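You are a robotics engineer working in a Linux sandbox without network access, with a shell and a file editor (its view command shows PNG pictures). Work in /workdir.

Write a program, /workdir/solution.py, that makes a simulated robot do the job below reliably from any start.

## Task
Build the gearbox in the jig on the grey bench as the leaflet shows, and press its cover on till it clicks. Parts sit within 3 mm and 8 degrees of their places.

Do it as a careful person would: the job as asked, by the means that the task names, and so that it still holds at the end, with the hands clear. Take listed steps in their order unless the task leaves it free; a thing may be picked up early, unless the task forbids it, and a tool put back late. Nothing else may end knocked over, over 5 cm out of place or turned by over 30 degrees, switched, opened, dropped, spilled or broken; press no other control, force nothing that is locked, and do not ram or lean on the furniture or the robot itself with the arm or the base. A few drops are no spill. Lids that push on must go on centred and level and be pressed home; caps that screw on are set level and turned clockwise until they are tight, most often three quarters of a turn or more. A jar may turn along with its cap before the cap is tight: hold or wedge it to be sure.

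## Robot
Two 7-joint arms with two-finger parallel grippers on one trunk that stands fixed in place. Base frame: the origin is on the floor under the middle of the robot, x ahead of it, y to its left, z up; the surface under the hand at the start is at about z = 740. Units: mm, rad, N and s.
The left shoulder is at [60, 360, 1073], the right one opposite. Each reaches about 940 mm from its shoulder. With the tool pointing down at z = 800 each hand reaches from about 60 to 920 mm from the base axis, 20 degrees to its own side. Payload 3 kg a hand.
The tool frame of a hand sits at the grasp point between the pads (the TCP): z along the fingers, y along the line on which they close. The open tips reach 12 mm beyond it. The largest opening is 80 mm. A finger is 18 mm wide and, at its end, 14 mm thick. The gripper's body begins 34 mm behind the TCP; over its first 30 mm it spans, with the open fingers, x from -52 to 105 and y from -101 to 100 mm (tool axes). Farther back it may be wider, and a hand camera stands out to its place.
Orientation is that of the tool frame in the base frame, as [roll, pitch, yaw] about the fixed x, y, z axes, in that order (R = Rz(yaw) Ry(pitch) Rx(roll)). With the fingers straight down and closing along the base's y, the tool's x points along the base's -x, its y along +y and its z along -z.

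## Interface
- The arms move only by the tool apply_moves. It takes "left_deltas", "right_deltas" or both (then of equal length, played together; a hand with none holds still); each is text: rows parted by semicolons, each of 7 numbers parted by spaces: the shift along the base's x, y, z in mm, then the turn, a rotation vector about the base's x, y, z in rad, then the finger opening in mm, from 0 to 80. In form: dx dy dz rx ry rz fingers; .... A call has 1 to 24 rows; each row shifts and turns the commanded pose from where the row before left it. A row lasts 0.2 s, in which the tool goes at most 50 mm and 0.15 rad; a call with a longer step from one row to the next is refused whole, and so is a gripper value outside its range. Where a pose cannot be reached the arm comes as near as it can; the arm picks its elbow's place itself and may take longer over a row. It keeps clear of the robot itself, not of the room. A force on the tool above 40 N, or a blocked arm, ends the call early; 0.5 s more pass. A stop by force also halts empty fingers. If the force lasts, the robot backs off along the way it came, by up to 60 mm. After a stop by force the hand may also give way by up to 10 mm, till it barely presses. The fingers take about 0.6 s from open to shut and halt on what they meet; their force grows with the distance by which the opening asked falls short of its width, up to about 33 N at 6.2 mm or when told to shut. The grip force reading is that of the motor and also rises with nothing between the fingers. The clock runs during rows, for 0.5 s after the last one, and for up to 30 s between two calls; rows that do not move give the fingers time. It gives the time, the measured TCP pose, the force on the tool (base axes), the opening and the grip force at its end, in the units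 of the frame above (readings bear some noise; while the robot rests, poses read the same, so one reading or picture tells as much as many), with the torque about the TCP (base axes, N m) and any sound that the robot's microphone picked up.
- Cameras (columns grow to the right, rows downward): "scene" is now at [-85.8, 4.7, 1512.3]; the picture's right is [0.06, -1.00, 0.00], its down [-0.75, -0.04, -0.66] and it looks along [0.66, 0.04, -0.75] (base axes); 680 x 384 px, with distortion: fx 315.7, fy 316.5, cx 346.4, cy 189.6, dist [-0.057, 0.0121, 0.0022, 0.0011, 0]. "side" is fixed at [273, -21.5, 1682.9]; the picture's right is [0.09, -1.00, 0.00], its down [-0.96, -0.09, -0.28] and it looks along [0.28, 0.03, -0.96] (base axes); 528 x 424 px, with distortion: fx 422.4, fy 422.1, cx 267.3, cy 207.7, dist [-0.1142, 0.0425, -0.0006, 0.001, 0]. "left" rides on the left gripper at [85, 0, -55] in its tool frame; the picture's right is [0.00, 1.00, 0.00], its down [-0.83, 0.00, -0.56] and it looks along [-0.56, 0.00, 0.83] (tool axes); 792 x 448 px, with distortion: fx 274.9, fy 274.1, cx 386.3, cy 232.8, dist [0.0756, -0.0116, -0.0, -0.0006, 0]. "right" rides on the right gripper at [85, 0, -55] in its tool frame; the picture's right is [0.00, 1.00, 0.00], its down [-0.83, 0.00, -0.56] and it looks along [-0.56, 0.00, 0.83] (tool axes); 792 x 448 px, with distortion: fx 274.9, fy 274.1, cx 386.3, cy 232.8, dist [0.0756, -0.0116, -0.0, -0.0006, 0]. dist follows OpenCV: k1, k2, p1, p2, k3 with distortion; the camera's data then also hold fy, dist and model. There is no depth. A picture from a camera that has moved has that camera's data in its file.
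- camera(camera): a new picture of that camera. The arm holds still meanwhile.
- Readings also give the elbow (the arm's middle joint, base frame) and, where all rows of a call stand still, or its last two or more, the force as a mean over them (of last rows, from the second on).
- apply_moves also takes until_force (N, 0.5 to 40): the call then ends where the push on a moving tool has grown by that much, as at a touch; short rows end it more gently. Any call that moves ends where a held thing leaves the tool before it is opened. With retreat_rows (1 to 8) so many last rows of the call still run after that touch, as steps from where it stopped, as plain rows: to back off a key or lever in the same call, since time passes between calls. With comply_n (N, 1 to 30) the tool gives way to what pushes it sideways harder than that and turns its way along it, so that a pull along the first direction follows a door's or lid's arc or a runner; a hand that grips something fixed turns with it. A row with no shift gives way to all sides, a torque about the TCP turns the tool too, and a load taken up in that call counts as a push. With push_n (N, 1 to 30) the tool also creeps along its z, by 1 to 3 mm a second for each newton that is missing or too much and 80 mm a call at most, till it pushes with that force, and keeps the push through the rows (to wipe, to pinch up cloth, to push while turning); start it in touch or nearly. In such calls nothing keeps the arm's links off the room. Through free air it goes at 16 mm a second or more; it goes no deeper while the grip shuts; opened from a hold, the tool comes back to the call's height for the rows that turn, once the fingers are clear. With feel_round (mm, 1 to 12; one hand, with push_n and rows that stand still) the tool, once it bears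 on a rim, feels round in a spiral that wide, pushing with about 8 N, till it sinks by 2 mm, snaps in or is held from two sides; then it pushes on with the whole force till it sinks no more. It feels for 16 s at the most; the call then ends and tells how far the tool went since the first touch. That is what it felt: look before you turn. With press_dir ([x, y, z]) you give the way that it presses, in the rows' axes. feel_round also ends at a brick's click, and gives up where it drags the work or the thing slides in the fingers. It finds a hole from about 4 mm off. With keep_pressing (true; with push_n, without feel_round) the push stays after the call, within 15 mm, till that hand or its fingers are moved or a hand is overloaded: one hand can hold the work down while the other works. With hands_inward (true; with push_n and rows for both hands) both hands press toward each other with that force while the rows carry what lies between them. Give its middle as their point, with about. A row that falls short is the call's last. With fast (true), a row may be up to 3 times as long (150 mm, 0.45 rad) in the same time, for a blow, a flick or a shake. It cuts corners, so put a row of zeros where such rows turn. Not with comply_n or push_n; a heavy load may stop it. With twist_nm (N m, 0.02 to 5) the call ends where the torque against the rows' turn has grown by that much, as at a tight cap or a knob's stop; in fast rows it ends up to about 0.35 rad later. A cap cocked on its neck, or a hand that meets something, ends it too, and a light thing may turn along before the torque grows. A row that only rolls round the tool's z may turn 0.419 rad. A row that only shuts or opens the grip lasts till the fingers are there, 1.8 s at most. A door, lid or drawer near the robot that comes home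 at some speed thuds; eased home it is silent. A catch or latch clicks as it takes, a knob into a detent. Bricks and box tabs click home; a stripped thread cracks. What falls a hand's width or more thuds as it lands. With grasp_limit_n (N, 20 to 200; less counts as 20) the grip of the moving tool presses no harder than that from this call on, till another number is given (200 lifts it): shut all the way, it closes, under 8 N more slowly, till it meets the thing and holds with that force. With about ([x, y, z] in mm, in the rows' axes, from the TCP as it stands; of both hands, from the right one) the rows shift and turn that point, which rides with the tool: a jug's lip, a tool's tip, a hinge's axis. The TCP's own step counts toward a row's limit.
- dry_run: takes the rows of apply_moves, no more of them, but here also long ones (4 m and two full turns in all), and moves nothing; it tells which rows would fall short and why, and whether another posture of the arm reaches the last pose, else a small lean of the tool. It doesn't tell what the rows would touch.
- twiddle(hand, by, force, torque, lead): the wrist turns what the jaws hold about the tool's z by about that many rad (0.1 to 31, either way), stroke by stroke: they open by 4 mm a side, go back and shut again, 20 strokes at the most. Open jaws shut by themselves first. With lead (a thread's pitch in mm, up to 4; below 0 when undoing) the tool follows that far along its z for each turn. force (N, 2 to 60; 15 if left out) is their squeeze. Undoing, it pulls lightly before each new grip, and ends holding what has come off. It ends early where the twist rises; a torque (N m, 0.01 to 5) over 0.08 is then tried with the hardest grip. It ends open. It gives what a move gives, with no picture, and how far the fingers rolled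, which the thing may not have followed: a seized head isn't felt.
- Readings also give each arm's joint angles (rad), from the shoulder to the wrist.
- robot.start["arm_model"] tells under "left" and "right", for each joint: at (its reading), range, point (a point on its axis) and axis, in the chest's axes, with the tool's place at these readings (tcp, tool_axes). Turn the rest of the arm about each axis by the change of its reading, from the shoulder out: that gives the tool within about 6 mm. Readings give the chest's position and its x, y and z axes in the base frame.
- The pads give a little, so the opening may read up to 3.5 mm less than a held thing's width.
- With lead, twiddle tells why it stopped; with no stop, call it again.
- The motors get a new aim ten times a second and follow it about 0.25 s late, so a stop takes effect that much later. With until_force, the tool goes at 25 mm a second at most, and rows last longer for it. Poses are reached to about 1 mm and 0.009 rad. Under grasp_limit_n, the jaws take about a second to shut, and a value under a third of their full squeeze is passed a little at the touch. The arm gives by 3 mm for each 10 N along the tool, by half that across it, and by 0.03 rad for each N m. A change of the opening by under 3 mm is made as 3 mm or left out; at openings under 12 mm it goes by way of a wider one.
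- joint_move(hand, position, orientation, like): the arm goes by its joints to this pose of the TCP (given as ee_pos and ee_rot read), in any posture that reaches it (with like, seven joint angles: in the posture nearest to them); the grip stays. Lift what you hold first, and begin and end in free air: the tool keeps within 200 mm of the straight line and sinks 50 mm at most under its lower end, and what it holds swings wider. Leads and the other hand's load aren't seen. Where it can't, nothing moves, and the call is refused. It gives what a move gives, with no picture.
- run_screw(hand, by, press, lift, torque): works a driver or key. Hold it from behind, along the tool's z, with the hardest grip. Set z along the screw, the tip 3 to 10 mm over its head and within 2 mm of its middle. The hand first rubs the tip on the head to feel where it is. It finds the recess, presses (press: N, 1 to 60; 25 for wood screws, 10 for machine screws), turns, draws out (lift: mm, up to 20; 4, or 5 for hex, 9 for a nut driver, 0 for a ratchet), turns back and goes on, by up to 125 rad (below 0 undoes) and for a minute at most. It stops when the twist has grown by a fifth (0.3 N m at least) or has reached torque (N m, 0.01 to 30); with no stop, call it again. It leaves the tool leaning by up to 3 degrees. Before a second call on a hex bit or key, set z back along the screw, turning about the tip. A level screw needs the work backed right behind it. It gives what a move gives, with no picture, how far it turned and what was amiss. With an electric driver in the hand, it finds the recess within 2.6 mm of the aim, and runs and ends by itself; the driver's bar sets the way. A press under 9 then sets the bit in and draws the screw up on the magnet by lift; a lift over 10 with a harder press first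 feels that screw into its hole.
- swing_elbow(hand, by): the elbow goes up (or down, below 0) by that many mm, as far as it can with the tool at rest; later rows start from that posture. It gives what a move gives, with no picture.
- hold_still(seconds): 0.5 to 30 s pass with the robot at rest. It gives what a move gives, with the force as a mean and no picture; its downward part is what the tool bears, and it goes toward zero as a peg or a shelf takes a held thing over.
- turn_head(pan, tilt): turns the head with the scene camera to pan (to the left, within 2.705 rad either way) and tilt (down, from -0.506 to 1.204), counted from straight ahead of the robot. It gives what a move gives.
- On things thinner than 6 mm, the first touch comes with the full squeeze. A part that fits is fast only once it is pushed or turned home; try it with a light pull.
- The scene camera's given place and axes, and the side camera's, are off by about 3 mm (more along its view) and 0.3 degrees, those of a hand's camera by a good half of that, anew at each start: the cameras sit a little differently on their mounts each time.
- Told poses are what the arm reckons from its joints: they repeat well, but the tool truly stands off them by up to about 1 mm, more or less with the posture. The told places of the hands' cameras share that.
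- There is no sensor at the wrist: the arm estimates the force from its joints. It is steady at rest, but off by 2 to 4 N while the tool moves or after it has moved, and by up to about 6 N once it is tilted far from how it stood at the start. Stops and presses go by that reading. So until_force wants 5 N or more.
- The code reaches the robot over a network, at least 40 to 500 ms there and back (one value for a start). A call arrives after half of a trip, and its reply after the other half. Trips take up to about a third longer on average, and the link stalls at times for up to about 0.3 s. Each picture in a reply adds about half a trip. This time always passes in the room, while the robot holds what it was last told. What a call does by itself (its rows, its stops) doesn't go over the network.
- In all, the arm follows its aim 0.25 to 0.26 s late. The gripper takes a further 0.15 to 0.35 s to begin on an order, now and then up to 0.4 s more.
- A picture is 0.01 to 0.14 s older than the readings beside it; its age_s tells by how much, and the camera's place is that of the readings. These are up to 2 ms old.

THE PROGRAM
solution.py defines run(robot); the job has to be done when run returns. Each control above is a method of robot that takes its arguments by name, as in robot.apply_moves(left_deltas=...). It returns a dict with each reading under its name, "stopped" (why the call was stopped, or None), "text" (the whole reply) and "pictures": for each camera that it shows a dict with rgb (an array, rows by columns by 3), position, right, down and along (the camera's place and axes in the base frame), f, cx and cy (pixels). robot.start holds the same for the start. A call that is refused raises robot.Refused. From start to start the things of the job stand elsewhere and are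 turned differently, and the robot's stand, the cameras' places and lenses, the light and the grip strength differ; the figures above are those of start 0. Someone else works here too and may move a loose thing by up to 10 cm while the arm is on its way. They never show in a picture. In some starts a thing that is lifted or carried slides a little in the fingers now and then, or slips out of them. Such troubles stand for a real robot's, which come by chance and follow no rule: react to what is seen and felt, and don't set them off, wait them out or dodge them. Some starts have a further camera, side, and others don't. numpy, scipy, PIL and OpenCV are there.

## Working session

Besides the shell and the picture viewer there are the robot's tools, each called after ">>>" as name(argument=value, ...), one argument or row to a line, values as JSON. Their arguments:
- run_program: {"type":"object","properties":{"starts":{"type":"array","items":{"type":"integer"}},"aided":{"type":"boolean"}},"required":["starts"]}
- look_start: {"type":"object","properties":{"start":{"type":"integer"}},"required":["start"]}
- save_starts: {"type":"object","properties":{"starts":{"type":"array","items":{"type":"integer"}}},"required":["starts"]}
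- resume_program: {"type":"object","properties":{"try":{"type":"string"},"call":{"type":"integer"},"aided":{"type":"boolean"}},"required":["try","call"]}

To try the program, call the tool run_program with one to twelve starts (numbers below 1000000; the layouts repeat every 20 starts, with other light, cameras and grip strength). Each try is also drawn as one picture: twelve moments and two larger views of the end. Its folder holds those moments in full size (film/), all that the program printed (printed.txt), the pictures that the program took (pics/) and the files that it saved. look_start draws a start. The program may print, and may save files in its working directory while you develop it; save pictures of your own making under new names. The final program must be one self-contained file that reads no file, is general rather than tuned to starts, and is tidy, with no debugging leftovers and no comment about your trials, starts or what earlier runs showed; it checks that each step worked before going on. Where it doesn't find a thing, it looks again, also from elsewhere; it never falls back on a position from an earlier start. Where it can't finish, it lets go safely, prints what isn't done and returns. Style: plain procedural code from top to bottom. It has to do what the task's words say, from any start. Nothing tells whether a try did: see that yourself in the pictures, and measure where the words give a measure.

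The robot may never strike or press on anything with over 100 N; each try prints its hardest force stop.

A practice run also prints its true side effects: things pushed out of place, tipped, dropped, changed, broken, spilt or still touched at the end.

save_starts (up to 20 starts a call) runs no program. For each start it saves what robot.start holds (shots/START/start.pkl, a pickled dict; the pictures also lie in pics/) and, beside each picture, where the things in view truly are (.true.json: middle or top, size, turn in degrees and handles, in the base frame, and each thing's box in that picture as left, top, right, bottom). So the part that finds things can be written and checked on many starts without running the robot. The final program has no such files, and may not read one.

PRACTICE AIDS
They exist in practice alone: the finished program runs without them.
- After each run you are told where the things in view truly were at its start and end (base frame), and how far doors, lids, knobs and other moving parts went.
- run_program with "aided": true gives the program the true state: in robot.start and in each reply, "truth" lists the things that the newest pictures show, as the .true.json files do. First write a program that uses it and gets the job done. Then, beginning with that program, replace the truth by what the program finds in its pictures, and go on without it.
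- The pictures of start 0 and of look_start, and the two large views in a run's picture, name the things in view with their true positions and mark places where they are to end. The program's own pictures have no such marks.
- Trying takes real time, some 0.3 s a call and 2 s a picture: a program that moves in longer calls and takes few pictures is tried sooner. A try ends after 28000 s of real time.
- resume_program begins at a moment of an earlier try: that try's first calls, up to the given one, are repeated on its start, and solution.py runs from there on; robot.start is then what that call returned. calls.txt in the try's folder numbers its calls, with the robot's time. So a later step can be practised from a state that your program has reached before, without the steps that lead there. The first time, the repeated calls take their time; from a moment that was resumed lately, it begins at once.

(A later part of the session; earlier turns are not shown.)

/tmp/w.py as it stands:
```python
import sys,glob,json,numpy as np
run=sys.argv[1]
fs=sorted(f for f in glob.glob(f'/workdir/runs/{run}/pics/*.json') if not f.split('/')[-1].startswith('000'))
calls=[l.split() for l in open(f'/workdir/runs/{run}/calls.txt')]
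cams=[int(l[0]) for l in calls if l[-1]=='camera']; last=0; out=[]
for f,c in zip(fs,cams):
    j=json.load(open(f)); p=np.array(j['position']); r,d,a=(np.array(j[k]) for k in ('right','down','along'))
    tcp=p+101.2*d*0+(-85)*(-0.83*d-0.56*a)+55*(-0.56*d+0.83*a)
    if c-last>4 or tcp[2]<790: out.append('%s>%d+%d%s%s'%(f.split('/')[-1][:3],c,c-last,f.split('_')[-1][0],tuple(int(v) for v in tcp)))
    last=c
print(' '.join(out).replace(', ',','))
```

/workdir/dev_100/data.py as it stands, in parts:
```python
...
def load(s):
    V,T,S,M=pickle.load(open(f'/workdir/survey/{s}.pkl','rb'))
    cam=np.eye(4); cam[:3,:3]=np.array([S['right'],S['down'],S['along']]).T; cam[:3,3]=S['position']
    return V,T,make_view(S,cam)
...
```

>>> run_program(
  starts=[188,189,190,191,192,193,194,195,196,197,198,199],
)

```text
start 188: the program ran to its end; ended at 712 s after 587 calls; force stops 0; side effects: none; picture: runs/100_start188/film.png
truly, at the start (base frame, mm): pinion motor middle [679.0, -17.0, 748.0], turned -135.0 degrees; yellow crown gear middle [714.0, 106.0, 745.0], turned 157.0 degrees; blue spur gear middle [575.0, 197.0, 760.0], turned -90.0 degrees; green cam gear middle [575.0, 113.0, 760.0], turned -90.0 degrees; white plunger middle [575.0, -160.0, 757.0], turned 90.0 degrees; black lever middle [625.0, -214.0, 747.0], turned -122.0 degrees; labelled cover middle [736.0, -196.0, 744.0], turned -90.0 degrees; orange fish middle [730.0, -360.0, 759.0], turned -140.0 degrees; pond disc middle [600.0, -405.0, 754.0], turned -90.0 degrees; open housing middle [615.0, -20.0, 754.0], turned -90.0 degrees; orange fish middle [730.0, -404.0, 759.0], turned -90.0 degrees; orange fish middle [730.0, -448.0, 759.0], turned -40.0 degrees; purple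 fish middle [730.0, -492.0, 759.0], turned -115.0 degrees; gearbox leaflet middle [890.0, -53.0, 873.0], turned -89.0 degrees; purple fish middle [730.0, -536.0, 759.0], turned -65.0 degrees
truly, at the end (base frame, mm): pinion motor middle [616.0, 19.0, 757.0], turned -90.0 degrees; yellow crown gear middle [615.0, -2.0, 758.0], turned -90.0 degrees; blue spur gear middle [615.0, -11.0, 758.0], turned -90.0 degrees; green cam gear middle [615.0, -19.0, 758.0], turned -89.0 degrees; white plunger middle [616.0, -56.0, 754.0], turned 90.0 degrees; black lever middle [621.0, -37.0, 757.0], turned -89.0 degrees; labelled cover middle [615.0, -19.0, 764.0], turned -90.0 degrees; game tub middle [615.0, -619.0, 755.0], turned -90.0 degrees; game motor middle [566.0, -781.0, 748.0], turned -4.0 degrees; pond disc middle [600.0, -405.0, 754.0], turned -90.0 degrees; purple fish middle [730.0, -580.0, 759.0], turned -15.0 degrees; purple fish middle [730.0, -536.0, 759.0], turned -65.0 degrees
The gearbox is built and its cover has clicked.

start 189: the program ran to its end; ended at 637 s after 544 calls; force stops 0; side effects: none; picture: runs/100_start189/film.png
truly, at the start (base frame, mm): pinion motor middle [442.0, 298.0, 748.0], turned -120.0 degrees; yellow crown gear middle [737.0, 90.0, 745.0], turned 13.0 degrees; blue spur gear middle [575.0, 247.0, 760.0], turned -90.0 degrees; green cam gear middle [575.0, 163.0, 760.0], turned -90.0 degrees; white plunger middle [575.0, -110.0, 757.0], turned 90.0 degrees; black lever middle [498.0, 99.0, 747.0], turned -109.0 degrees; labelled cover middle [720.0, -37.0, 744.0], turned -95.0 degrees; open housing middle [615.0, 30.0, 754.0], turned -90.0 degrees; pond disc middle [600.0, -355.0, 754.0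], turned -90.0 degrees; orange fish middle [730.0, -310.0, 759.0], turned -140.0 degrees; orange fish middle [730.0, -354.0, 759.0], turned -90.0 degrees; orange fish middle [730.0, -398.0, 759.0], turned -40.0 degrees; gearbox leaflet middle [883.0, 18.0, 873.0], turned -97.0 degrees; purple fish middle [730.0, -442.0, 759.0], turned -115.0 degrees
truly, at the end (base frame, mm): pinion motor middle [615.0, 68.0, 757.0], turned -89.0 degrees; yellow crown gear middle [615.0, 47.0, 758.0], turned -90.0 degrees; green cam gear middle [615.0, 30.0, 758.0], turned -90.0 degrees; white plunger middle [615.0, -7.0, 754.0], turned 91.0 degrees; labelled cover middle [615.0, 30.0, 764.0], turned -89.0 degrees; game motor middle [566.0, -731.0, 748.0], turned -4.0 degrees; game tub middle [615.0, -569.0, 755.0], turned -90.0 degrees; pond disc middle [600.0, -355.0, 754.0], turned -90.0 degrees; purple fish middle [730.0, -530.0, 759.0], turned -15.0 degrees
The gearbox is built and its cover has clicked.

start 190: the program ran to its end; ended at 1114 s after 717 calls; force stops 0; side effects: none; picture: runs/100_start190/film.png
truly, at the start (base frame, mm): pinion motor middle [597.0, 108.0, 748.0], turned -96.0 degrees; yellow crown gear middle [783.0, 163.0, 745.0], turned 127.0 degrees; blue spur gear middle [675.0, 297.0, 760.0], turned -90.0 degrees; green cam gear middle [675.0, 213.0, 760.0], turned -90.0 degrees; white plunger middle [675.0, -60.0, 757.0], turned 90.0 degrees; black lever middle [699.0, -123.0, 747.0], turned 87.0 degrees; labelled cover middle [737.0, -106.0, 744.0], turned -83.0 degrees; pond disc middle [700.0, -305.0, 754.0], turned -90.0 degrees; open housing middle [715.0, 80.0, 754.0], turned -90.0 degrees; orange fish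 middle [830.0, -260.0, 759.0], turned -140.0 degrees; orange fish middle [830.0, -304.0, 759.0], turned -90.0 degrees
truly, at the end (base frame, mm): pinion motor middle [715.0, 118.0, 757.0], turned -89.0 degrees; yellow crown gear middle [716.0, 99.0, 758.0], turned -91.0 degrees; blue spur gear middle [716.0, 90.0, 758.0], turned -90.0 degrees; green cam gear middle [715.0, 81.0, 758.0], turned -91.0 degrees; white plunger middle [716.0, 45.0, 754.0], turned 92.0 degrees; black lever middle [721.0, 63.0, 757.0], turned -89.0 degrees; labelled cover middle [715.0, 81.0, 764.0], turned -90.0 degrees; game motor middle [666.0, -680.0, 748.0], turned -4.0 degrees; game tub middle [715.0, -519.0, 755.0], turned -90.0 degrees
The gearbox is built and its cover has clicked.

start 191: the program ran to its end; ended at 669 s after 545 calls; force stops 0; side effects: none; picture: runs/100_start191/film.png
truly, at the start (base frame, mm): pinion motor middle [700.0, 175.0, 748.0], turned -172.0 degrees; yellow crown gear middle [600.0, 126.0, 745.0], turned 139.0 degrees; blue spur gear middle [625.0, 247.0, 760.0], turned -90.0 degrees; green cam gear middle [625.0, 163.0, 760.0], turned -90.0 degrees; white plunger middle [625.0, -110.0, 757.0], turned 90.0 degrees; black lever middle [715.0, 5.0, 747.0], turned 1.0 degrees; labelled cover middle [674.0, -184.0, 744.0], turned -96.0 degrees; open housing middle [665.0, 30.0, 754.0], turned -90.0 degrees; pond disc middle [650.0, -355.0, 754.0], turned -90.0 degrees; orange fish middle [780.0, -310.0, 759.0], turned -140.0 degrees; orange fish middle [780.0, -354.0, 759.0], turned -90.0 degrees; orange fish middle [780.0, -398.0, 759.0], turned -40.0 degrees; purple fish middle [780.0, -442.0, 759.0], turned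 -115.0 degrees; gearbox leaflet middle [896.0, 80.0, 873.0], turned -96.0 degrees
truly, at the end (base frame, mm): pinion motor middle [665.0, 68.0, 757.0], turned -90.0 degrees; yellow crown gear middle [666.0, 48.0, 758.0], turned -90.0 degrees; blue spur gear middle [665.0, 40.0, 758.0], turned -90.0 degrees; green cam gear middle [665.0, 32.0, 758.0], turned -90.0 degrees; white plunger middle [666.0, -5.0, 754.0], turned 91.0 degrees; black lever middle [671.0, 13.0, 757.0], turned -90.0 degrees; labelled cover middle [665.0, 31.0, 764.0], turned -90.0 degrees; game motor middle [616.0, -731.0, 748.0], turned -4.0 degrees; game tub middle [665.0, -569.0, 755.0], turned -90.0 degrees
The gearbox is built and its cover has clicked.

start 192: the program ran to its end; ended at 633 s after 505 calls; force stops 0; side effects: none; picture: runs/100_start192/film.png
truly, at the start (base frame, mm): pinion motor middle [715.0, 307.0, 748.0], turned -58.0 degrees; yellow crown gear middle [587.0, -59.0, 745.0], turned -1.0 degrees; blue spur gear middle [675.0, 247.0, 760.0], turned -90.0 degrees; green cam gear middle [675.0, 163.0, 760.0], turned -90.0 degrees; white plunger middle [675.0, -110.0, 757.0], turned 90.0 degrees; black lever middle [717.0, -75.0, 747.0], turned -14.0 degrees; labelled cover middle [775.0, -135.0, 754.0], turned -90.0 degrees; open housing middle [715.0, 30.0, 754.0], turned -90.0 degrees; pond disc middle [700.0, -355.0, 754.0], turned -90.0 degrees; orange fish middle [830.0, -310.0, 759.0], turned -140.0 degrees
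truly, at the end (base frame, mm): pinion motor middle [716.0, 67.0, 757.0], turned -90.0 degrees; yellow crown gear middle [715.0, 47.0, 758.0], turned -90.0 degrees; green cam gear middle [716.0, 30.0, 758.0], turned -90.0 degrees; white plunger middle [715.0, -7.0, 754.0], turned 91.0 degrees; black lever middle [721.0, 12.0, 757.0], turned -90.0 degrees; labelled cover middle [715.0, 30.0, 764.0], turned -90.0 degrees; game motor middle [666.0, -730.0, 748.0], turned -4.0 degrees; game tub middle [715.0, -569.0, 755.0], turned -90.0 degrees
The gearbox is built and its cover has clicked.

start 193: the program ran to its end; ended at 817 s after 538 calls; force stops 0; side effects: none; picture: runs/100_start193/film.png
truly, at the start (base frame, mm): pinion motor middle [678.0, 113.0, 748.0], turned 133.0 degrees; yellow crown gear middle [719.0, -94.0, 745.0], turned 68.0 degrees; blue spur gear middle [575.0, 197.0, 760.0], turned -90.0 degrees; green cam gear middle [575.0, 113.0, 760.0], turned -90.0 degrees; white plunger middle [575.0, -160.0, 757.0], turned 90.0 degrees; black lever middle [634.0, -180.0, 747.0], turned 36.0 degrees; labelled cover middle [675.0, -185.0, 754.0], turned -90.0 degrees; pond disc middle [600.0, -405.0, 754.0], turned -90.0 degrees; open housing middle [615.0, -20.0, 754.0], turned -90.0 degrees; orange fish middle [730.0, -360.0, 759.0], turned -140.0 degrees; orange fish middle [730.0, -404.0, 759.0], turned -90.0 degrees; orange fish middle [730.0, -448.0, 759.0], turned -40.0 degrees
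truly, at the end (base frame, mm): pinion motor middle [616.0, 18.0, 757.0], turned -91.0 degrees; yellow crown gear middle [616.0, -1.0, 758.0], turned -90.0 degrees; blue spur gear middle [615.0, -10.0, 758.0], turned -90.0 degrees; green cam gear middle [615.0, -19.0, 758.0], turned -90.0 degrees; white plunger middle [615.0, -55.0, 754.0], turned 90.0 degrees; black lever middle [620.0, -37.0, 757.0], turned -89.0 degrees; labelled cover middle [615.0, -19.0, 764.0], turned -91.0 degrees; game tub middle [615.0, -619.0, 755.0], turned -90.0 degrees; game motor middle [566.0, -781.0, 748.0], turned -4.0 degrees; pond disc middle [600.0, -405.0, 754.0], turned -90.0 degrees; purple fish middle [730.0, -580.0, 759.0], turned -15.0 degrees; purple fish middle [730.0, -536.0, 759.0], turned -65.0 degrees
The gearbox is built and its cover has clicked.

start 194: the program ran to its end; ended at 997 s after 749 calls; force stops 0; side effects: none; picture: runs/100_start194/film.png
truly, at the start (base frame, mm): pinion motor middle [515.0, 97.0, 748.0], turned -17.0 degrees; yellow crown gear middle [548.0, -153.0, 746.0], turned 128.0 degrees; blue spur gear middle [575.0, 197.0, 760.0], turned -90.0 degrees; green cam gear middle [575.0, 113.0, 760.0], turned -90.0 degrees; white plunger middle [575.0, -160.0, 757.0], turned 90.0 degrees; black lever middle [513.0, -240.0, 747.0], turned 118.0 degrees; labelled cover middle [675.0, -185.0, 754.0], turned -90.0 degrees; orange fish middle [730.0, -360.0, 759.0], turned -140.0 degrees; pond disc middle [600.0, -405.0, 754.0], turned -90.0 degrees; orange fish middle [730.0, -404.0, 759.0], turned -90.0 degrees; gearbox leaflet middle [854.0, -62.0, 873.0], turned -78.0 degrees; open housing middle [615.0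, -20.0, 754.0], turned -90.0 degrees; orange fish middle [730.0, -448.0, 759.0], turned -40.0 degrees; purple fish middle [730.0, -492.0, 759.0], turned -115.0 degrees; purple fish middle [730.0, -536.0, 759.0], turned -65.0 degrees; purple fish middle [730.0, -580.0, 759.0], turned -15.0 degrees
truly, at the end (base frame, mm): pinion motor middle [615.0, 19.0, 757.0], turned -90.0 degrees; green cam gear middle [616.0, -19.0, 758.0], turned -87.0 degrees; white plunger middle [616.0, -56.0, 754.0], turned 91.0 degrees; black lever middle [621.0, -37.0, 757.0], turned -89.0 degrees; labelled cover middle [616.0, -19.0, 764.0], turned -90.0 degrees; game tub middle [615.0, -619.0, 755.0], turned -90.0 degrees; game motor middle [566.0, -781.0, 748.0], turned -4.0 degrees; pond disc middle [600.0, -405.0, 754.0], turned -90.0 degrees; purple fish middle [730.0, -580.0, 759.0], turned -15.0 degrees; purple fish middle [730.0, -536.0, 759.0], turned -65.0 degrees
The gearbox is built and its cover has clicked.

start 195: the program ran to its end; ended at 691 s after 477 calls; force stops 0; side effects: none; picture: runs/100_start195/film.png
truly, at the start (base frame, mm): pinion motor middle [518.0, -28.0, 748.0], turned 33.0 degrees; yellow crown gear middle [649.0, 150.0, 745.0], turned 37.0 degrees; blue spur gear middle [575.0, 197.0, 760.0], turned -90.0 degrees; green cam gear middle [575.0, 113.0, 760.0], turned -90.0 degrees; white plunger middle [575.0, -160.0, 757.0], turned 90.0 degrees; black lever middle [543.0, -69.0, 747.0], turned -176.0 degrees; labelled cover middle [676.0, -181.0, 754.0], turned -93.0 degrees; orange fish middle [730.0, -360.0, 759.0], turned -140.0 degrees; pond disc middle [600.0, -405.0, 754.0], turned -90.0 degrees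; orange fish middle [730.0, -404.0, 759.0], turned -90.0 degrees; orange fish middle [730.0, -448.0, 759.0], turned -40.0 degrees; open housing middle [615.0, -20.0, 754.0], turned -90.0 degrees; gearbox leaflet middle [850.0, -94.0, 873.0], turned -87.0 degrees; purple fish middle [730.0, -492.0, 759.0], turned -115.0 degrees; purple fish middle [730.0, -536.0, 759.0], turned -65.0 degrees; purple fish middle [730.0, -580.0, 759.0], turned -15.0 degrees
truly, at the end (base frame, mm): pinion motor middle [615.0, 19.0, 757.0], turned -90.0 degrees; yellow crown gear middle [615.0, -2.0, 758.0], turned -90.0 degrees; blue spur gear middle [616.0, -10.0, 758.0], turned -90.0 degrees; green cam gear middle [615.0, -19.0, 758.0], turned -90.0 degrees; white plunger middle [615.0, -54.0, 754.0], turned 90.0 degrees; black lever middle [621.0, -36.0, 757.0], turned -89.0 degrees; labelled cover middle [615.0, -19.0, 764.0], turned -90.0 degrees; game tub middle [615.0, -619.0, 755.0], turned -90.0 degrees; game motor middle [566.0, -781.0, 748.0], turned -4.0 degrees; pond disc middle [600.0, -405.0, 754.0], turned -90.0 degrees; purple fish middle [730.0, -580.0, 759.0], turned -15.0 degrees; purple fish middle [730.0, -536.0, 759.0], turned -65.0 degrees
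The gearbox is built and its cover has clicked.

start 196: the program ran to its end; ended at 890 s after 546 calls; force stops 0; side effects: none; picture: runs/100_start196/film.png
truly, at the start (base frame, mm): pinion motor middle [596.0, 63.0, 748.0], turned -36.0 degrees; yellow crown gear middle [761.0, 215.0, 745.0], turned 145.0 degrees; blue spur gear middle [675.0, 197.0, 760.0], turned -90.0 degrees; green cam gear middle [675.0, 113.0, 760.0], turned -90.0 degrees; white plunger middle [675.0, -160.0, 757.0], turned 90.0 degrees; black lever middle [792.0, 82.0, 747.0], turned -133.0 degrees; labelled cover middle [777.0, -62.0, 744.0], turned -91.0 degrees; open housing middle [715.0, -20.0, 754.0], turned -90.0 degrees; pond disc middle [700.0, -405.0, 754.0], turned -90.0 degrees
truly, at the end (base frame, mm): pinion motor middle [716.0, 18.0, 757.0], turned -91.0 degrees; yellow crown gear middle [715.0, -2.0, 758.0], turned -90.0 degrees; blue spur gear middle [715.0, -10.0, 758.0], turned -91.0 degrees; green cam gear middle [715.0, -18.0, 758.0], turned -90.0 degrees; white plunger middle [715.0, -55.0, 754.0], turned 90.0 degrees; black lever middle [720.0, -37.0, 757.0], turned -90.0 degrees; labelled cover middle [715.0, -19.0, 764.0], turned -90.0 degrees; game motor middle [666.0, -780.0, 748.0], turned -4.0 degrees; game tub middle [715.0, -619.0, 755.0], turned -90.0 degrees
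The gearbox is built and its cover has clicked.

start 197: the program ran to its end; ended at 976 s after 719 calls; force stops 1, the hardest at 40 N; side effects: none; picture: runs/100_start197/film.png
truly, at the start (base frame, mm): pinion motor middle [460.0, -89.0, 748.0], turned 70.0 degrees; yellow crown gear middle [686.0, -49.0, 745.0], turned 88.0 degrees; blue spur gear middle [575.0, 97.0, 760.0], turned -90.0 degrees; green cam gear middle [575.0, 13.0, 760.0], turned -90.0 degrees; white plunger middle [575.0, -260.0, 757.0], turned 90.0 degrees; black lever middle [484.0, -227.0, 747.0], turned 48.0 degrees; labelled cover middle [724.0, -291.0, 744.0], turned -102.0 degrees; orange fish middle [730.0, -460.0, 759.0], turned -140.0 degrees; pond disc middle [600.0, -505.0, 754.0], turned -90.0 degrees; orange fish middle [730.0, -504.0, 759.0], turned -90.0 degrees; open housing middle [615.0, -120.0, 754.0], turned -90.0 degrees; orange fish middle [730.0, -548.0, 759.0], turned -40.0 degrees; purple fish middle [730.0, -592.0, 759.0], turned -115.0 degrees; gearbox leaflet middle [884.0, -180.0, 873.0], turned -85.0 degrees
truly, at the end (base frame, mm): pinion motor middle [616.0, -83.0, 757.0], turned -90.0 degrees; yellow crown gear middle [615.0, -103.0, 758.0], turned -91.0 degrees; green cam gear middle [615.0, -120.0, 758.0], turned -92.0 degrees; white plunger middle [615.0, -157.0, 754.0], turned 90.0 degrees; black lever middle [621.0, -138.0, 757.0], turned -90.0 degrees; labelled cover middle [616.0, -120.0, 764.0], turned -90.0 degrees; pond disc middle [600.0, -505.0, 754.0], turned -90.0 degrees; game tub middle [615.0, -719.0, 755.0], turned -90.0 degrees; game motor middle [566.0, -881.0, 748.0], turned -4.0 degrees; purple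 fish middle [730.0, -592.0, 759.0], turned -115.0 degrees; purple fish middle [730.0, -636.0, 759.0], turned -65.0 degrees; orange fish middle [730.0, -548.0, 759.0], turned -40.0 degrees
The gearbox is built and its cover has clicked.

start 198: the program ran to its end; ended at 651 s after 446 calls; force stops 0; side effects: none; picture: runs/100_start198/film.png
truly, at the start (base frame, mm): pinion motor middle [737.0, 244.0, 748.0], turned -75.0 degrees; yellow crown gear middle [780.0, 38.0, 745.0], turned -33.0 degrees; blue spur gear middle [625.0, 197.0, 760.0], turned -90.0 degrees; green cam gear middle [625.0, 113.0, 760.0], turned -90.0 degrees; white plunger middle [625.0, -160.0, 757.0], turned 90.0 degrees; black lever middle [605.0, -54.0, 747.0], turned 104.0 degrees; labelled cover middle [792.0, -155.0, 744.0], turned -95.0 degrees; open housing middle [665.0, -20.0, 754.0], turned -90.0 degrees; pond disc middle [650.0, -405.0, 754.0], turned -90.0 degrees; orange fish middle [780.0, -360.0, 759.0], turned -140.0 degrees; orange fish middle [780.0, -404.0, 759.0], turned -90.0 degrees; orange fish middle [780.0, -448.0, 759.0], turned -40.0 degrees; purple fish middle [780.0, -492.0, 759.0], turned -115.0 degrees
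truly, at the end (base frame, mm): pinion motor middle [665.0, 18.0, 757.0], turned -90.0 degrees; yellow crown gear middle [665.0, -2.0, 758.0], turned -89.0 degrees; blue spur gear middle [665.0, -10.0, 758.0], turned -88.0 degrees; green cam gear middle [666.0, -19.0, 758.0], turned -90.0 degrees; white plunger middle [665.0, -55.0, 754.0], turned 91.0 degrees; black lever middle [671.0, -37.0, 757.0], turned -90.0 degrees; labelled cover middle [665.0, -19.0, 764.0], turned -90.0 degrees; game motor middle [616.0, -781.0, 748.0], turned -4.0 degrees; game tub middle [665.0, -619.0, 755.0], turned -90.0 degrees; pond disc middle [650.0, -405.0, 754.0], turned -90.0 degrees
The gearbox is built and its cover has clicked.

start 199: the program ran to its end; ended at 754 s after 593 calls; force stops 0; side effects: none; picture: runs/100_start199/film.png
truly, at the start (base frame, mm): pinion motor middle [693.0, 35.0, 748.0], turned -69.0 degrees; yellow crown gear middle [541.0, 104.0, 745.0], turned 150.0 degrees; blue spur gear middle [575.0, 197.0, 760.0], turned -90.0 degrees; green cam gear middle [575.0, 113.0, 760.0], turned -90.0 degrees; white plunger middle [575.0, -160.0, 757.0], turned 90.0 degrees; black lever middle [484.0, -189.0, 747.0], turned 29.0 degrees; labelled cover middle [696.0, -185.0, 750.0], turned -94.0 degrees; pond disc middle [600.0, -405.0, 754.0], turned -90.0 degrees; orange fish middle [730.0, -360.0, 759.0], turned -140.0 degrees; orange fish middle [730.0, -404.0, 759.0], turned -90.0 degrees; orange fish middle [730.0, -448.0, 759.0], turned -40.0 degrees; purple fish middle [730.0, -492.0, 759.0], turned -115.0 degrees; purple fish middle [730.0, -536.0, 759.0], turned -65.0 degrees; open housing middle [615.0, -20.0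, 754.0], turned -90.0 degrees; purple fish middle [730.0, -580.0, 759.0], turned -15.0 degrees; game tub middle [615.0, -619.0, 755.0], turned -90.0 degrees
truly, at the end (base frame, mm): pinion motor middle [615.0, 18.0, 757.0], turned -89.0 degrees; yellow crown gear middle [615.0, -2.0, 758.0], turned -90.0 degrees; blue spur gear middle [615.0, -10.0, 758.0], turned -89.0 degrees; green cam gear middle [615.0, -19.0, 758.0], turned -91.0 degrees; white plunger middle [615.0, -56.0, 754.0], turned 90.0 degrees; black lever middle [621.0, -37.0, 757.0], turned -90.0 degrees; labelled cover middle [615.0, -19.0, 764.0], turned -90.0 degrees; game tub middle [615.0, -619.0, 755.0], turned -90.0 degrees; game motor middle [566.0, -781.0, 748.0], turned -4.0 degrees; pond disc middle [600.0, -405.0, 754.0], turned -90.0 degrees; purple fish middle [730.0, -580.0, 759.0], turned -15.0 degrees; purple fish middle [730.0, -536.0, 759.0], turned -65.0 degrees
The gearbox is built and its cover has clicked.
```

```bash
cd /workdir; cmp solution.py final_100.py && echo same; cat > /tmp/z.py <<'E'
import json,cv2,numpy as np,glob
H={188:(615,-20),189:(615,30),190:(715,80),191:(665,30),192:(715,30),193:(615,-20),194:(615,-20),195:(615,-20),196:(715,-20),197:(615,-120),198:(665,-20),199:(615,-20)}
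ims=[]
for s,(x,y) in H.items():
    best=None
    for f in sorted(glob.glob(f'/workdir/runs/100_start{s}/pics/*.json')):
        if f.split('/')[-1].startswith('000') or 'scene' in f: continue
        c=json.load(open(f)); p=np.array(c['position'])
        if abs(p[0]-x)>22 or abs(p[1]-y)>75 or p[2]>880: continue
        X,Y=np.meshgrid(np.linspace(20,-20,130),np.linspace(62,-62,400),indexing='ij')
        d=np.stack([X+x,Y+y,X*0+759],-1)-p; z=d@np.array(c['along']); a,b=d@np.array(c['right'])/z,d@np.array(c['down'])/z
        r=a*a+b*b; k=1+c['dist'][0]*r+c['dist'][1]*r*r
        t=cv2.remap(cv2.imread(f[:-4]+'png'),(c['cx']+c['f']*a*k).astype('f4'),(c['cy']+c['f']*b*k).astype('f4'),cv2.INTER_CUBIC)
        q=t.astype(int); green=((q[...,1]>1.4*q[...,2])&(q[...,1]>1.2*q[...,0])).sum()
        if green>300 and (t.sum(2)==0).mean()<0.08: best=t,f.split('/')[-1][:3]
    t=best[0] if best else np.zeros((130,400,3),'u1'); cv2.putText(t,f'{s} pic {best and best[1]}',(3,13),0,.45,(255,0,0),1); ims.append(t)
cv2.imwrite('/tmp/b.png',np.vstack([np.hstack(ims[i:i+3]) for i in range(0,12,3)]))
E
python3 /tmp/z.py; for s in 188 190 194 197 199; do echo "== $s"; python3 /tmp/w.py 100_start$s | tr ' ' '\n' | awk -F'[(,)]' '$4<784' | sed 's/^[0-9]*>//' | tr '\n' ' '; echo; done
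```

```text
same
== 188
94+6l(739,-4,770) 108+14l(746,0,757) 134+5l(500,-17,772) 151+17l(500,-18,758) 187+5l(708,115,774) 200+13l(710,108,760) 261+11l(572,191,775) 318+5l(570,113,770) 344+5l(506,-23,773) 352+8l(503,-22,757) 402+5l(576,-158,768) 438+5r(623,-216,776) 446+8r(625,-213,760) 514+5r(749,-176,773) 520+6r(751,-176,756) 544+5r(427,-17,771) 560+16r(427,-16,755) 
== 190
57+5l(595,109,773) 74+17l(595,109,757) 103+6l(770,154,771) 116+13l(774,157,757) 142+5l(599,88,775) 149+7l(599,81,761) 202+8l(669,292,775) 238+6l(667,213,769) 264+5l(607,76,773) 273+9l(604,77,758) 324+13l(673,-58,768) 366+6r(709,-119,774) 528+5r(707,-160,768) 533+5r(706,-160,753) 554+5l(607,81,766) 563+9l(596,76,755) 590+5l(406,67,773) 597+7l(405,73,759) 674+5r(738,-107,772) 679+5r(738,-103,756) 
== 194
56+5r(511,95,773) 64+8r(511,95,757) 103+5r(544,-155,778) 108+5r(544,-155,763) 177+15l(570,192,775) 232+5l(607,136,777) 241+9l(603,132,763) 281+9l(568,113,769) 307+5l(505,-21,773) 323+16l(502,-20,758) 351+5l(503,-26,774) 360+9l(502,-23,758) 404+5l(574,-157,769) 444+5r(509,-233,774) 463+19r(511,-239,759) 549+5r(675,-182,780) 558+9r(675,-182,763) 606+9r(617,-23,776) 709+5r(490,13,772) 723+14r(490,12,755) 
== 197
50+5r(458,-89,774) 59+9r(458,-90,758) 85+5r(461,-108,773) 92+7r(462,-108,757) 133+5r(679,-48,773) 138+5r(679,-48,757) 165+5r(485,-102,776) 178+13r(491,-101,761) 224+7r(570,94,775) 282+23r(567,14,770) 308+5r(496,-101,774) 313+5r(495,-100,758) 373+7r(574,-255,768) 416+5l(489,-222,774) 422+6l(486,-226,760) 509+5r(736,-209,770) 518+9r(739,-210,754) 542+5r(423,-115,772) 554+12r(424,-115,756) 612+4r(614,-98,777) 681+5l(425,-100,771) 694+13l(426,-100,755) 
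== 199
50+5r(687,34,771) 54+4r(690,35,755) 80+5r(492,-17,773) 92+12r(491,-16,756) 136+5l(538,98,773) 146+10l(539,98,757) 172+5l(490,-24,776) 181+9l(496,-25,761) 226+9l(571,191,774) 265+5l(569,111,770) 291+5l(508,-23,774) 297+6l(504,-23,758) 345+7l(575,-159,769) 380+5l(492,-185,774) 389+9l(487,-188,759) 460+5r(710,-166,773) 480+5r(710,-169,771) 520+5r(699,-165,774) 529+9r(700,-165,758) 553+5r(421,-15,771) 561+8r(420,-15,755) 
```

View /tmp/b.png

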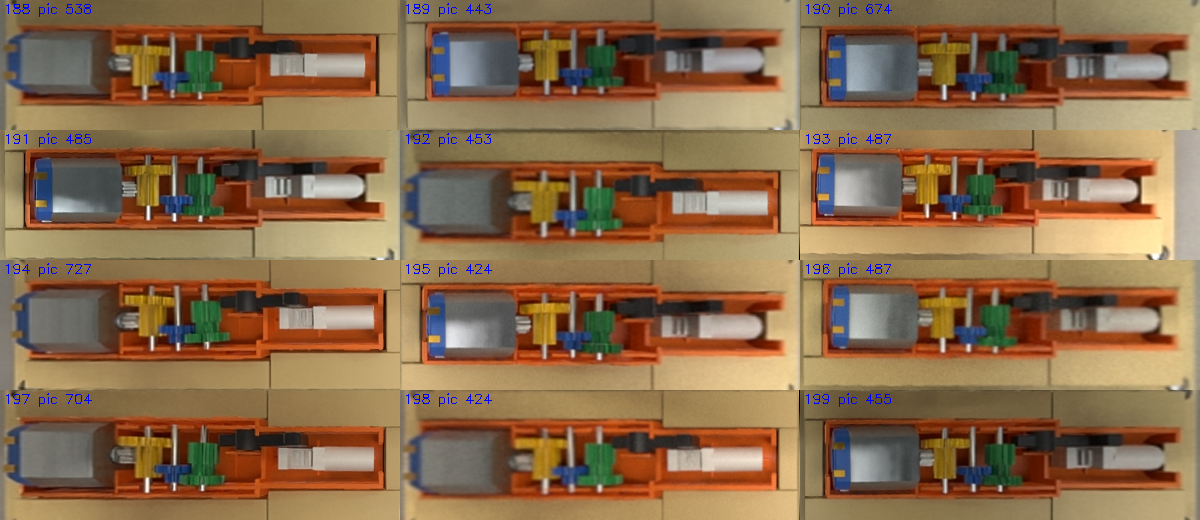

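View /workdir/runs/100_start197/film.png

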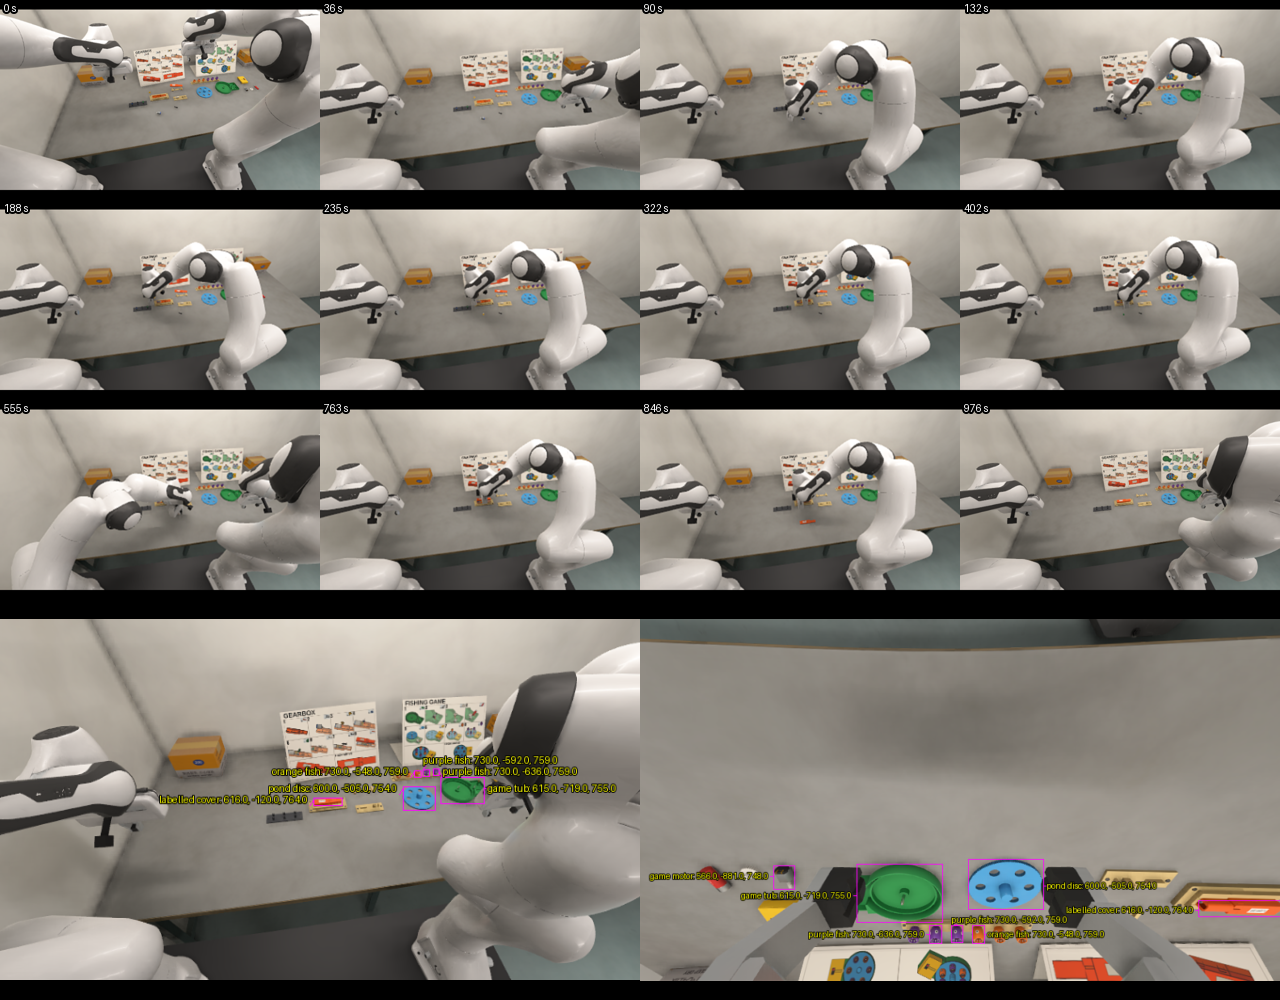

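```bash
cd /workdir; python3 /tmp/w.py 100_start197 | tr ' ' '\n' | sed -n '/>509/,$p' | tr '\n' ' '; echo; python3 - <<'E'
for run,a,b in (('100_start197',554,640),):
    L=[l.split() for l in open(f'/workdir/runs/{run}/calls.txt')]
    print(' '.join('%s%s:%.1f'%(l[0],l[-1][0],float(l[1])-float(k[1])) for k,l in zip(L,L[1:]) if a<=int(l[0])<=b))
for run in ('100_start197','093_start183','093_start186'):
    L=[l.split() for l in open(f'/workdir/runs/{run}/calls.txt')]
    print(run,'short:',[(l[0],round(float(l[1])-float(k[1]),1)) for k,l in zip(L,L[1:]) if l[-1]=='apply_moves' and float(l[1])-float(k[1])<1.0][:25])
E
```

```text
554>509+5r(736,-209,770) 563>518+9r(739,-210,754) 573>527+9r(653,-118,795) 579>533+2r(464,-118,787) 581>535+2r(383,-118,787) 583>537+2r(423,-53,787) 588>542+5r(423,-115,772) 600>554+12r(424,-115,756) 638>591+33r(655,-118,800) 656>608+5r(614,-98,793) 660>612+4r(614,-98,777) 669>621+9r(465,-117,787) 671>623+2r(384,-117,787) 673>625+2r(425,-53,787) 700>651+2r(654,-154,789) 702>653+2r(574,-154,789) 716>666+5l(574,-120,795) 722>672+2l(384,-120,787) 724>674+2l(464,-120,786) 726>676+2l(424,-185,787) 731>681+5l(425,-100,771) 744>694+13l(426,-100,755) 758>707+9l(576,-120,799) 
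554c:0.2 555a:1.9 556a:2.7 557c:0.2 558c:0.4 559a:1.3 560a:1.1 561a:1.3 562a:1.0 563a:1.1 564a:1.1 565a:1.1 566a:1.1 567a:1.1 568a:1.1 569a:1.1 570a:1.1 571a:1.0 572a:1.1 573a:1.1 574a:1.1 575a:1.1 576a:1.0 577a:1.2 578a:1.1 579a:1.1 580a:1.0 581a:1.1 582a:1.1 583a:1.2 584a:1.0 585a:1.3 586a:1.3 587a:1.5 588a:1.1 589a:1.5 590a:1.9 591c:0.2 592a:2.4 593c:0.2 594a:2.2 595c:0.2 596d:0.6 597d:0.2 598a:1.8 599c:0.2 600a:1.6 601c:0.2 602a:1.3 603c:0.3 604d:0.5 605d:0.2 606a:1.7 607a:1.7 608c:0.2 609a:1.7 610a:1.1 611a:1.5 612c:0.2 613a:1.9 614a:2.7 615a:1.3 616a:1.5 617a:1.5 618a:1.1 619a:1.7 620a:2.1 621c:0.2 622a:2.4 623c:0.2 624a:2.1 625c:0.2 626a:3.3 627c:0.2 628a:2.2 629c:0.2 630a:2.2 631c:0.3 632a:2.6 633c:0.2 634a:2.4 635c:0.2 636a:2.2 637c:0.2 638a:2.6 639c:0.2 640a:2.4
100_start197 short: [('406', 0.9)]
093_start183 short: [('157', 0.8)]
093_start186 short: [('63', 0.9), ('84', 0.9), ('535', 0.9)]
```

```bash
cd /workdir; cmp solution.py runs/100_start199/solution.py && echo "solution.py is the file that ran"; grep -n -i -E "debug|truth|pickle|[^_a-z]open\(|imwrite|print\(|^ *note" solution.py; grep -n -E "^(import|from) " solution.py
```

```text
solution.py is the file that ran
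1598:    print("Not finished: %s." % undone if undone else "The gearbox is built and its cover has clicked.")
8:from contextlib import suppress
9:from functools import lru_cache
10:from itertools import product, takewhile
12:import cv2
13:import numpy as np
14:from scipy import ndimage
15:from scipy.spatial import ConvexHull
16:from scipy.spatial.transform import Rotation
```

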